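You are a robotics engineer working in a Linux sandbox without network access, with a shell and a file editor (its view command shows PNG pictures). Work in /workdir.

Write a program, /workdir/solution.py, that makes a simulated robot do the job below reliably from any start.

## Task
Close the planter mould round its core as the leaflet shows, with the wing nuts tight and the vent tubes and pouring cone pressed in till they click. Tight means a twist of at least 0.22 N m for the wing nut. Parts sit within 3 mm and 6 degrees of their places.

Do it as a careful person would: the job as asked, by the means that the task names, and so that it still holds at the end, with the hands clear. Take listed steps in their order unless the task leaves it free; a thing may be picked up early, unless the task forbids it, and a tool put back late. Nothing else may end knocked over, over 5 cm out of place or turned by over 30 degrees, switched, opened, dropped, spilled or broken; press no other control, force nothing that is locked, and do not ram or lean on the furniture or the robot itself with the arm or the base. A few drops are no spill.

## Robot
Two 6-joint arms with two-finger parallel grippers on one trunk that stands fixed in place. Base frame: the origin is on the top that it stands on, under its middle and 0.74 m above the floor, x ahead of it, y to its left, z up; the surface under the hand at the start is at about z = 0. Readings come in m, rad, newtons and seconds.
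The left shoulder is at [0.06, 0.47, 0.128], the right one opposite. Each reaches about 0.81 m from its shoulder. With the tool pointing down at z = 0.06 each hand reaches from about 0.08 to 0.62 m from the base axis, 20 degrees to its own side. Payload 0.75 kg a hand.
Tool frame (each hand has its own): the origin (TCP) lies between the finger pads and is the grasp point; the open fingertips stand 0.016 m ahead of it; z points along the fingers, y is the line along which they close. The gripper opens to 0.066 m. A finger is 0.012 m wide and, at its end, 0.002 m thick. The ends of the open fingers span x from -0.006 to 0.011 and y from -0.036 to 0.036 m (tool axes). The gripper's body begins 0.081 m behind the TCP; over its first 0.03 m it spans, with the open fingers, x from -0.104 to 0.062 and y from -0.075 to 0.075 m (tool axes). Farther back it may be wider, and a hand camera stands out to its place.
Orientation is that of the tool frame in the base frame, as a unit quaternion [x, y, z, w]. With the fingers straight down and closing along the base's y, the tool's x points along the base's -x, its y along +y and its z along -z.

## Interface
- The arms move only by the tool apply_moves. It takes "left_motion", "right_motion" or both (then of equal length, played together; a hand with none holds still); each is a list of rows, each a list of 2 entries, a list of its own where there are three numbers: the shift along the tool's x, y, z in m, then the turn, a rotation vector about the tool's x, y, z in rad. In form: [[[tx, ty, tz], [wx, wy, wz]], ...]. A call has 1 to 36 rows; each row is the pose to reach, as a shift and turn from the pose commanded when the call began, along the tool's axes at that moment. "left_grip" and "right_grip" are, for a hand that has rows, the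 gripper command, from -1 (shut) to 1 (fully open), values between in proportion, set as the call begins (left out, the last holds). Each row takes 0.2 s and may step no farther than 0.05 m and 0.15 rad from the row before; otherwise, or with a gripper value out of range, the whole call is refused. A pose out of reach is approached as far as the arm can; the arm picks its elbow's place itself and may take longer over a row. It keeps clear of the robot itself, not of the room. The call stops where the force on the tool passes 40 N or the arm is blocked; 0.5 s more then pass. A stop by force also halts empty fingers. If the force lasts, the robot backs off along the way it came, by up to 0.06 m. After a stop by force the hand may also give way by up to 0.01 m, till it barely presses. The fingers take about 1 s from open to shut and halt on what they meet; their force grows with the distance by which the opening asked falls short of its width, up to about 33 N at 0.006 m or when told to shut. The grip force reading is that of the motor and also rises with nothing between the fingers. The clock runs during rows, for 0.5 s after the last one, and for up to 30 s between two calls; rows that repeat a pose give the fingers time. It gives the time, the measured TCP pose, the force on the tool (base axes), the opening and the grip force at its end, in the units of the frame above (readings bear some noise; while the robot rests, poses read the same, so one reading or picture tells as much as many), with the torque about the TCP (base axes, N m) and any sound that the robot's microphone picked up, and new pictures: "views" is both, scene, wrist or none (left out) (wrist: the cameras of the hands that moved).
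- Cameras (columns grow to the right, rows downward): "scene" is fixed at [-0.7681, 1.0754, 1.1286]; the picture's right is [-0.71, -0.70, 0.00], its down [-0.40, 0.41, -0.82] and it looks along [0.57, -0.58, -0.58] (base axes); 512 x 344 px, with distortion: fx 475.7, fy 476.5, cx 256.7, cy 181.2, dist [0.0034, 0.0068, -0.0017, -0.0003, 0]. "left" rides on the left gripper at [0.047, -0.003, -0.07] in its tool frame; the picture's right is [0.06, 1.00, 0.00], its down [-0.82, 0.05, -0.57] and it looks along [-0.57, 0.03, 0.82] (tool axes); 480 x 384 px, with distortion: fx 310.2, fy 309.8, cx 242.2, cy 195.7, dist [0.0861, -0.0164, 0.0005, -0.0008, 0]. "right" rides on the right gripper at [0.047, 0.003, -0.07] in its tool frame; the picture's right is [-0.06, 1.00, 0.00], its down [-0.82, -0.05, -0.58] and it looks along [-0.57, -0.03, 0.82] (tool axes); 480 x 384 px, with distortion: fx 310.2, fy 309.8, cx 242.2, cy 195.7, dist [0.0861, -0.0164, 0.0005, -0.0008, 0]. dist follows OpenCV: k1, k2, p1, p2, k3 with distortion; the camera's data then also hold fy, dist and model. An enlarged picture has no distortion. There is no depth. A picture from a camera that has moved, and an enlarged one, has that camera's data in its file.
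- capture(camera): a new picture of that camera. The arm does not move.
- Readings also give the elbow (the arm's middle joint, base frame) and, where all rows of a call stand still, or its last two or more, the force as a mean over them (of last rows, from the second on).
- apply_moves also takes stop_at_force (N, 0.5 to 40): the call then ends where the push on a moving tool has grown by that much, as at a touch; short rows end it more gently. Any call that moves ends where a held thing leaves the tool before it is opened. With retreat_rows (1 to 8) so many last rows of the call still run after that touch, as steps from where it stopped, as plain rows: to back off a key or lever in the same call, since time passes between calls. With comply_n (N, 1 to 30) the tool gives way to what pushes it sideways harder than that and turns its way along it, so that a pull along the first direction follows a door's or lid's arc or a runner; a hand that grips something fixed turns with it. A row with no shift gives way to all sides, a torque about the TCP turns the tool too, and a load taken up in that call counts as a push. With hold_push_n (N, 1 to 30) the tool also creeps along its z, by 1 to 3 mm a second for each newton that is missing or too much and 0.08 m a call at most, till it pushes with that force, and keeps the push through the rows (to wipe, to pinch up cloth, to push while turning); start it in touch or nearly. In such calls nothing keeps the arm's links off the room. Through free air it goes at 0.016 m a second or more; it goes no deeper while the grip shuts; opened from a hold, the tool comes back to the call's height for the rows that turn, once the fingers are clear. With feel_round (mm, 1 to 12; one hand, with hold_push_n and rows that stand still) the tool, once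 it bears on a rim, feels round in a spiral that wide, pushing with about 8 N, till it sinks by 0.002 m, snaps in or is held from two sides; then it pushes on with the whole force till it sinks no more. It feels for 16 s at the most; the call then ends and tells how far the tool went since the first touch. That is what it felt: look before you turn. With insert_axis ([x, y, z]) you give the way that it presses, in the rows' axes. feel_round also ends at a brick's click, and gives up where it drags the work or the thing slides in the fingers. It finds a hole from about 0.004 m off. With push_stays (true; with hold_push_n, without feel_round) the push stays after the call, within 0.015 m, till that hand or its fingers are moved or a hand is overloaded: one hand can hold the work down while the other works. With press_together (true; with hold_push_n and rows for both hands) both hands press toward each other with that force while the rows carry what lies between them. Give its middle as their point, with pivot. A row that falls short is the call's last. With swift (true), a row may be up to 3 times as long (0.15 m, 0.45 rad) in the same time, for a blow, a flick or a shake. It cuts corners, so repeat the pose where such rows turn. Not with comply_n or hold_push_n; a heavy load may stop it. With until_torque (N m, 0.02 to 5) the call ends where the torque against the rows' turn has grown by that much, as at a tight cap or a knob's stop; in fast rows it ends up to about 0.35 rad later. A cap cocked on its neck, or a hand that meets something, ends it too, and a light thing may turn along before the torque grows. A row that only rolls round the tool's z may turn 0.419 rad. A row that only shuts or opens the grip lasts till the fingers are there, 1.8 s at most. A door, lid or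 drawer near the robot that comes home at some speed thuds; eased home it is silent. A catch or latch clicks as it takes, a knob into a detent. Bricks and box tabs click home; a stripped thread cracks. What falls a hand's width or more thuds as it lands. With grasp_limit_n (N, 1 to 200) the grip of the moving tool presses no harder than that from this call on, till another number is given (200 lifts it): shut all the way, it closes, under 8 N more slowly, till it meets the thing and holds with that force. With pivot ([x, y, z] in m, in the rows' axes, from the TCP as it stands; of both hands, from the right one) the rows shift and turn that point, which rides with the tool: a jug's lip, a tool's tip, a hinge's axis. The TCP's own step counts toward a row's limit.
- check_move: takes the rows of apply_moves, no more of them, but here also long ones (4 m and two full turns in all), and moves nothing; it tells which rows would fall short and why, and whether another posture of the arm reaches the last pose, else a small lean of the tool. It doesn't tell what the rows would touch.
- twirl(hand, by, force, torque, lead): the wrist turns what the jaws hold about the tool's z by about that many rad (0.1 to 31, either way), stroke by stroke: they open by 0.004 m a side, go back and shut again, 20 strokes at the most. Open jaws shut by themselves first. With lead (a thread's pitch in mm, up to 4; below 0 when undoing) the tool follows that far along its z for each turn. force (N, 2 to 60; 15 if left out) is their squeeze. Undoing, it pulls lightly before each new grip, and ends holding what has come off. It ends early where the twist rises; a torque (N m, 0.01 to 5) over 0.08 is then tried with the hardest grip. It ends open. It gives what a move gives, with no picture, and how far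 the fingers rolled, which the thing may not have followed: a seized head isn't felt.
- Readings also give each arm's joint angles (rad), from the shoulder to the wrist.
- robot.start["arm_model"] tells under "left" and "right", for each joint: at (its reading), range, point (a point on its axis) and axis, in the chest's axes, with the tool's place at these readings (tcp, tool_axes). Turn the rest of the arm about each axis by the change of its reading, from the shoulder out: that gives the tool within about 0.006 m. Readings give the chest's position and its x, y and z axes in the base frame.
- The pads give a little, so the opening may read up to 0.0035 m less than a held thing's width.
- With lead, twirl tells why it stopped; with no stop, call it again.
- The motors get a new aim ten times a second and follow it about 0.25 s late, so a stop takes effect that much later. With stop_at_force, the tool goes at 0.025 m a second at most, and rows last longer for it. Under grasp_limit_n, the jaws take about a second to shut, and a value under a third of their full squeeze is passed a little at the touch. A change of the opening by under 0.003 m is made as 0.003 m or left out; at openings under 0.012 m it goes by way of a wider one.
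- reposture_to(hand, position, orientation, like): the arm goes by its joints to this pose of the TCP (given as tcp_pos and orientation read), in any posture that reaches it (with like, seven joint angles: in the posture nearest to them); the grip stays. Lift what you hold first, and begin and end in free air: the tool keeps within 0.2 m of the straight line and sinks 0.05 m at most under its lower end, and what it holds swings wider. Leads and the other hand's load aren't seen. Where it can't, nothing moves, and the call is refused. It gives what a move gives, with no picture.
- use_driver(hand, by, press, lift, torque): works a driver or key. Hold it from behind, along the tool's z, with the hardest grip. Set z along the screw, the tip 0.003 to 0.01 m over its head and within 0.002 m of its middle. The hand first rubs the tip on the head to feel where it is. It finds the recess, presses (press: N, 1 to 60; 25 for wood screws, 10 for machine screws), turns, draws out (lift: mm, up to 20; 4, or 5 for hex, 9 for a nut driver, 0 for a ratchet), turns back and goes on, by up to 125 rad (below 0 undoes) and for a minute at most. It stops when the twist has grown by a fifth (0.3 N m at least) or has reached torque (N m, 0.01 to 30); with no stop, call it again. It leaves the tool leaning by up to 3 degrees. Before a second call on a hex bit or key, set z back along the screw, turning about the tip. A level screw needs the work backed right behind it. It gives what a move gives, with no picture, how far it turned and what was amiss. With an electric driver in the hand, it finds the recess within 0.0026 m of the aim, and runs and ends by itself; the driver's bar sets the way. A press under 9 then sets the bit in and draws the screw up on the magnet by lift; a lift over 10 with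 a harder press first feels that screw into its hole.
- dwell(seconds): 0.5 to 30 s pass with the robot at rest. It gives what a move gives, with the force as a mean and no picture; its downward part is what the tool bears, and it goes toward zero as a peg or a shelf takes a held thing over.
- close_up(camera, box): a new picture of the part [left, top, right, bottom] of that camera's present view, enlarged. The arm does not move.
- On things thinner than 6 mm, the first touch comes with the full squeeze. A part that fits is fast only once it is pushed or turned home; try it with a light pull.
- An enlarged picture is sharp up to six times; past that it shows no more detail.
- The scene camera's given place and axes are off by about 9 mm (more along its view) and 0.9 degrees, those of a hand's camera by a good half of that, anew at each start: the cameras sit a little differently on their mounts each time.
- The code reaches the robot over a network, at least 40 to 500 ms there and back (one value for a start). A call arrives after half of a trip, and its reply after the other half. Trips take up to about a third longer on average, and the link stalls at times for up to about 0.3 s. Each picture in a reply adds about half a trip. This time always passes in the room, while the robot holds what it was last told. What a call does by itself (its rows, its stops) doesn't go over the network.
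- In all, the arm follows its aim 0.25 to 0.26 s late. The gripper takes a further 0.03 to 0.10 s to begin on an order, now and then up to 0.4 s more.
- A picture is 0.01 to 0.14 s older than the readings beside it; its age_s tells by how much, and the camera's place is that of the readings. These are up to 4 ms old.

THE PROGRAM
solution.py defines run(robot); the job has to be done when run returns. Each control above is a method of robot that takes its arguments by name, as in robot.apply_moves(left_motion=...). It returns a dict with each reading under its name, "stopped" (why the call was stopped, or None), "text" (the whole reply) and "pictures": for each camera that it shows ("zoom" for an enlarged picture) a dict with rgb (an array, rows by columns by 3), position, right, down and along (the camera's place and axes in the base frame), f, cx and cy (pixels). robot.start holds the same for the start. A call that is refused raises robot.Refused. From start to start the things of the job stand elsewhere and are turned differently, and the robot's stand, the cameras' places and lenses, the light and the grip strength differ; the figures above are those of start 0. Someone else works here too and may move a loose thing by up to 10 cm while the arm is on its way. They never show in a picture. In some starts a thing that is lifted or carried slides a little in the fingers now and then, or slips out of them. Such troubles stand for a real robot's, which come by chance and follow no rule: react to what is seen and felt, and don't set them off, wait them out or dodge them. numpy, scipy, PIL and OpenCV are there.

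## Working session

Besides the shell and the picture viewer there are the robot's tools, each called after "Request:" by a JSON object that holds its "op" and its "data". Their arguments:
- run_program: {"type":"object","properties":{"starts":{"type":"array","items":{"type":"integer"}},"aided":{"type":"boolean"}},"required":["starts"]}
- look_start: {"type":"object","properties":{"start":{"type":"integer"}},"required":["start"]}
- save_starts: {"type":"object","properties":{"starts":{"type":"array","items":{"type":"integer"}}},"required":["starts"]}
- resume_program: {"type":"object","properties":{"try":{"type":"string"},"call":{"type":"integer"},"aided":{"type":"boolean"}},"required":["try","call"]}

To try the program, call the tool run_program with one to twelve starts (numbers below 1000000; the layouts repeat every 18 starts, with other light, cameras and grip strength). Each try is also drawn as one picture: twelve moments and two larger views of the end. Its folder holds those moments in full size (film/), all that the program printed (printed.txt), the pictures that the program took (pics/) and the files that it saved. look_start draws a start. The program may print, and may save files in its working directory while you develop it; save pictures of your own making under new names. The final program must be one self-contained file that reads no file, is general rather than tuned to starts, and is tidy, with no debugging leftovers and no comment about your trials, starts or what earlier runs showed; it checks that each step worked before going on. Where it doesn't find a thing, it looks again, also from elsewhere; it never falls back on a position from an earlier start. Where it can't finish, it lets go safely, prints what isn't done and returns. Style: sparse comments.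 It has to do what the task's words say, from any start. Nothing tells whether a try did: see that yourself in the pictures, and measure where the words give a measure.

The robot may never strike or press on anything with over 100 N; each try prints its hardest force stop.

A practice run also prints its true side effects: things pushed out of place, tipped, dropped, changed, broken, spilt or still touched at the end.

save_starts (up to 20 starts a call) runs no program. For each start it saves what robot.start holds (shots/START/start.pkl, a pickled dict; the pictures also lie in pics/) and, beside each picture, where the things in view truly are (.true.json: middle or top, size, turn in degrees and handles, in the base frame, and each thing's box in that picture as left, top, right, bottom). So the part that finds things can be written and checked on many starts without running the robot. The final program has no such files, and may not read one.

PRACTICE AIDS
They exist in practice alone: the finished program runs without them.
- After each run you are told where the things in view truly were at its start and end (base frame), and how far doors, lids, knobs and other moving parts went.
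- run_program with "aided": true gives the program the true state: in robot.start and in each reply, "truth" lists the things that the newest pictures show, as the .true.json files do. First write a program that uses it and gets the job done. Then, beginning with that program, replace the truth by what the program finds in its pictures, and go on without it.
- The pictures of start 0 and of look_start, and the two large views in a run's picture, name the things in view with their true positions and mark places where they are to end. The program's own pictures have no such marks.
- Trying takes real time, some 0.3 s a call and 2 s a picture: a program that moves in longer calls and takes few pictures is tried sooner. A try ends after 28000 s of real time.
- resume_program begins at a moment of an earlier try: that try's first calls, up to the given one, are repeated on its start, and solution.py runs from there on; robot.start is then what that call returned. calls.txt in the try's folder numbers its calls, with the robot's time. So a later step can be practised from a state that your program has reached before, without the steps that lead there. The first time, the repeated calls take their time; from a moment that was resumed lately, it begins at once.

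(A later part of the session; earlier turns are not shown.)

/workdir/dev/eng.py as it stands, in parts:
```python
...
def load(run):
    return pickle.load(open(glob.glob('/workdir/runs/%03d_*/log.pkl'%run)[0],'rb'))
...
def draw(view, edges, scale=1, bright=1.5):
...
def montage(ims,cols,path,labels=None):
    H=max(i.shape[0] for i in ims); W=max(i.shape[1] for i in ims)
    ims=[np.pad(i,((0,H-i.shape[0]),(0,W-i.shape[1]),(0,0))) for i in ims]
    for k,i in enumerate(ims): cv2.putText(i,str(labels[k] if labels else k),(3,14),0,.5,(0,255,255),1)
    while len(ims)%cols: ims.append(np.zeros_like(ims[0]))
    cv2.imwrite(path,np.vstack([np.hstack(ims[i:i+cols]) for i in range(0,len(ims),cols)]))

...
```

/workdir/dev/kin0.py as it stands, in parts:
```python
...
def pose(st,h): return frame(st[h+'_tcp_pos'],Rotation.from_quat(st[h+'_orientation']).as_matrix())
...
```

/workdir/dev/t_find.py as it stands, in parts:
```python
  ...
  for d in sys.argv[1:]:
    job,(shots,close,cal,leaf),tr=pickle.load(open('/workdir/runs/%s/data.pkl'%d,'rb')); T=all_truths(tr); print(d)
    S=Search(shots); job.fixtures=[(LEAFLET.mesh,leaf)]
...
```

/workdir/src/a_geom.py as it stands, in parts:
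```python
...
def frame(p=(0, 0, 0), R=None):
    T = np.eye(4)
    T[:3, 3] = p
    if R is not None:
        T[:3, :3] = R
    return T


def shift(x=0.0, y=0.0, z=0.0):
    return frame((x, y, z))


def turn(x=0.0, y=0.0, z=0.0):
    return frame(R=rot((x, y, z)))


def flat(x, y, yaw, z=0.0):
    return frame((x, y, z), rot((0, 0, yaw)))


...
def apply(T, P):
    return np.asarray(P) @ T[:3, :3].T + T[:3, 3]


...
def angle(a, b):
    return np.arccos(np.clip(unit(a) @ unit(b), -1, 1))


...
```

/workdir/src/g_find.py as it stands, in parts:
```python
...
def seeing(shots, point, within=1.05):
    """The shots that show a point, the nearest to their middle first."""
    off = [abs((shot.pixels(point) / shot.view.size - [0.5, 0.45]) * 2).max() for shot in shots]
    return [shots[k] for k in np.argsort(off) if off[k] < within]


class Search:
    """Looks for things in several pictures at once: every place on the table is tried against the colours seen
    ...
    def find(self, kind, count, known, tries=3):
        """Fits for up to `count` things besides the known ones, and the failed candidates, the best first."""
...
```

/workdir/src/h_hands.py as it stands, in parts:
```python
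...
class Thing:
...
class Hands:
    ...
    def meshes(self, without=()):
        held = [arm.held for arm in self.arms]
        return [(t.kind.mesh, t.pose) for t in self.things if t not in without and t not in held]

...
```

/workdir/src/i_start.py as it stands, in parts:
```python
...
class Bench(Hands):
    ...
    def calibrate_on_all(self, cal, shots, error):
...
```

View /workdir/tmp/c_039_start4.png

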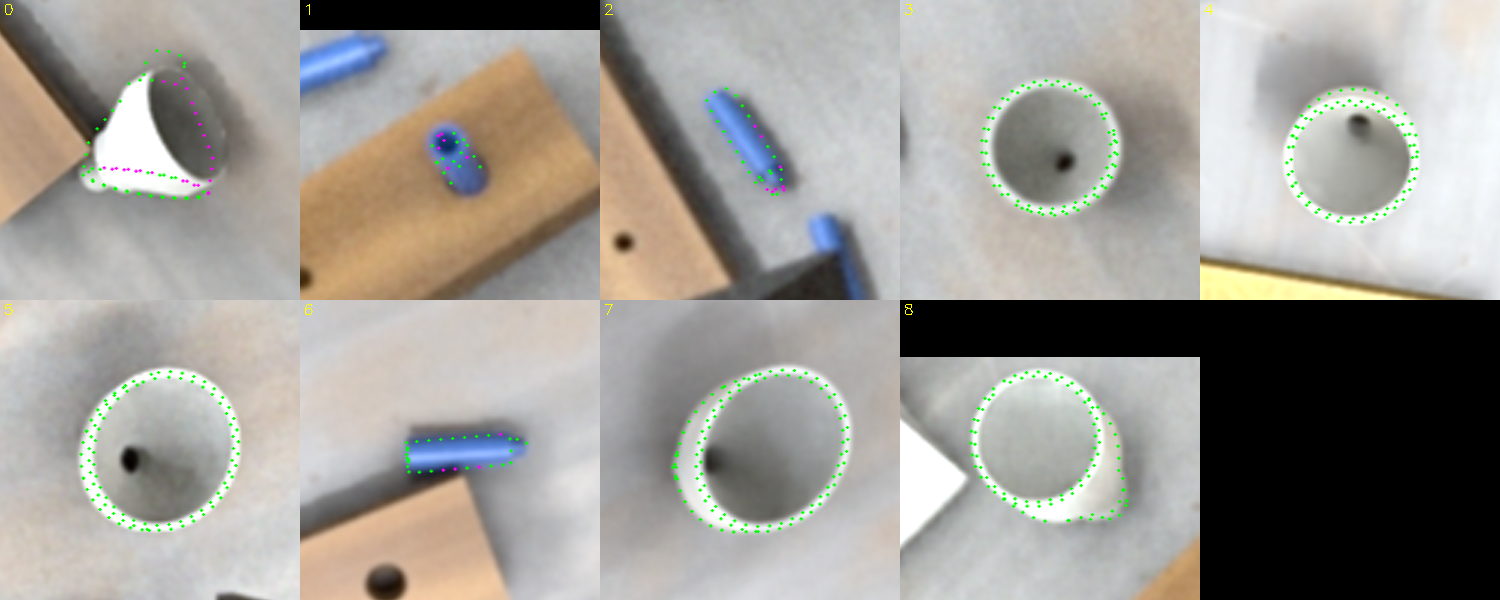

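```bash
cd /workdir/dev; cat > t_show.py <<'E'
from t_find import *
ims=[]
for d,kind,p,rests in (('039_start4',CONE,(0.47,-0.44),[turn(x=a*DEG) for a in (35,50,65)]),('039_start9',TUBE,(0.39,-0.29),[shift(z=z) for z in (0,.01,.02)])):
    job,(shots,close,cal,leaf),tr=pickle.load(open('/workdir/runs/%s/data.pkl'%d,'rb'))
    S=Search(shots)
    for k in (LID,QUARTER,CORE): job.things+=[Thing(k,f.pose) for f in S.find(k,k.count,job.meshes())[:k.count]]
    for e in (8*MM,4*MM): job.calibrate_on_all(cal,shots+close,e)
    job.things+=[Thing(VENT_BLOCK,S.find(VENT_BLOCK,1,job.meshes())[0].pose)]
    ss=seeing(shots,np.array(p+(.02,)))[:3]; fits=[]
    for r in rests:
        if kind is CONE: r=shift(*-apply(r,kind.centre)[:2],-apply(r,kind.mesh.V)[:,2].min())@r
        for yaw in range(0,360,20) if kind is CONE else [0]:
          for dx,dy in ((0,0),(.005,0),(-.005,0),(0,.005),(0,-.005)):
            g=flat(p[0]+dx,p[1]+dy,yaw*DEG)@r
            fits.append(Fit(kind.mesh,g,ss,frame(apply(g,kind.centre)),(8,8,8,15,15,15),5*MM,job.meshes(),60))
    fits.sort(key=lambda f:-f.support)
    for f in fits[:3]: print(kind.name,round(f.support,2),np.round(f.pose[:3,3]*1e3,1),np.round(f.pose[:3,2],2),'tilt %.1f'%(angle(f.pose[:3,2],EZ)/DEG),'low %.1f'%(apply(f.pose,kind.mesh.V)[:,2].min()*1e3), np.round(apply(inv(job.things[-1].pose),f.pose[:3,3])*1e3))
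    for e in fits[0].edges:
        if len(e.uv):
            u,v=e.uv.mean(0).astype(int); im=np.pad(draw(e.view,[e],3),((300,300),(300,300),(0,0))); ims.append(im[3*v+150:3*v+450,3*u+150:3*u+450].copy())
t=cv2.imread('top_039_start16.png'); ims.append(t[350:750,0:400].copy())
montage(ims,4,'m.png')
E
timeout 400 python3 t_show.py
```

```text
pouring cone 0.51 [ 437.  -438.9    6.4] [ 0.86 -0.1   0.5 ] tilt 60.1 low 0.3 [-148.  -20.    7.]
pouring cone 0.46 [ 489.9 -415.7   15.9] [-0.63 -0.72  0.29] tilt 72.8 low 3.2 [-125.  -73.   16.]
pouring cone 0.45 [ 490.2 -413.9   21. ] [-0.63 -0.72  0.28] tilt 74.0 low 7.3 [-123.  -73.   21.]
vent tube 0.43 [ 388.1 -292.1   11.4] [-0.02  0.01  1.  ] tilt 1.3 low 11.4 [-95.   5.  12.]
vent tube 0.41 [ 386.  -291.5   12.9] [ 0.07 -0.01  1.  ] tilt 4.0 low 12.7 [-95.   8.  13.]
vent tube 0.41 [ 391.2 -291.9   13.2] [-0.07 -0.01  1.  ] tilt 4.0 low 13.0 [-95.   2.  13.]
```

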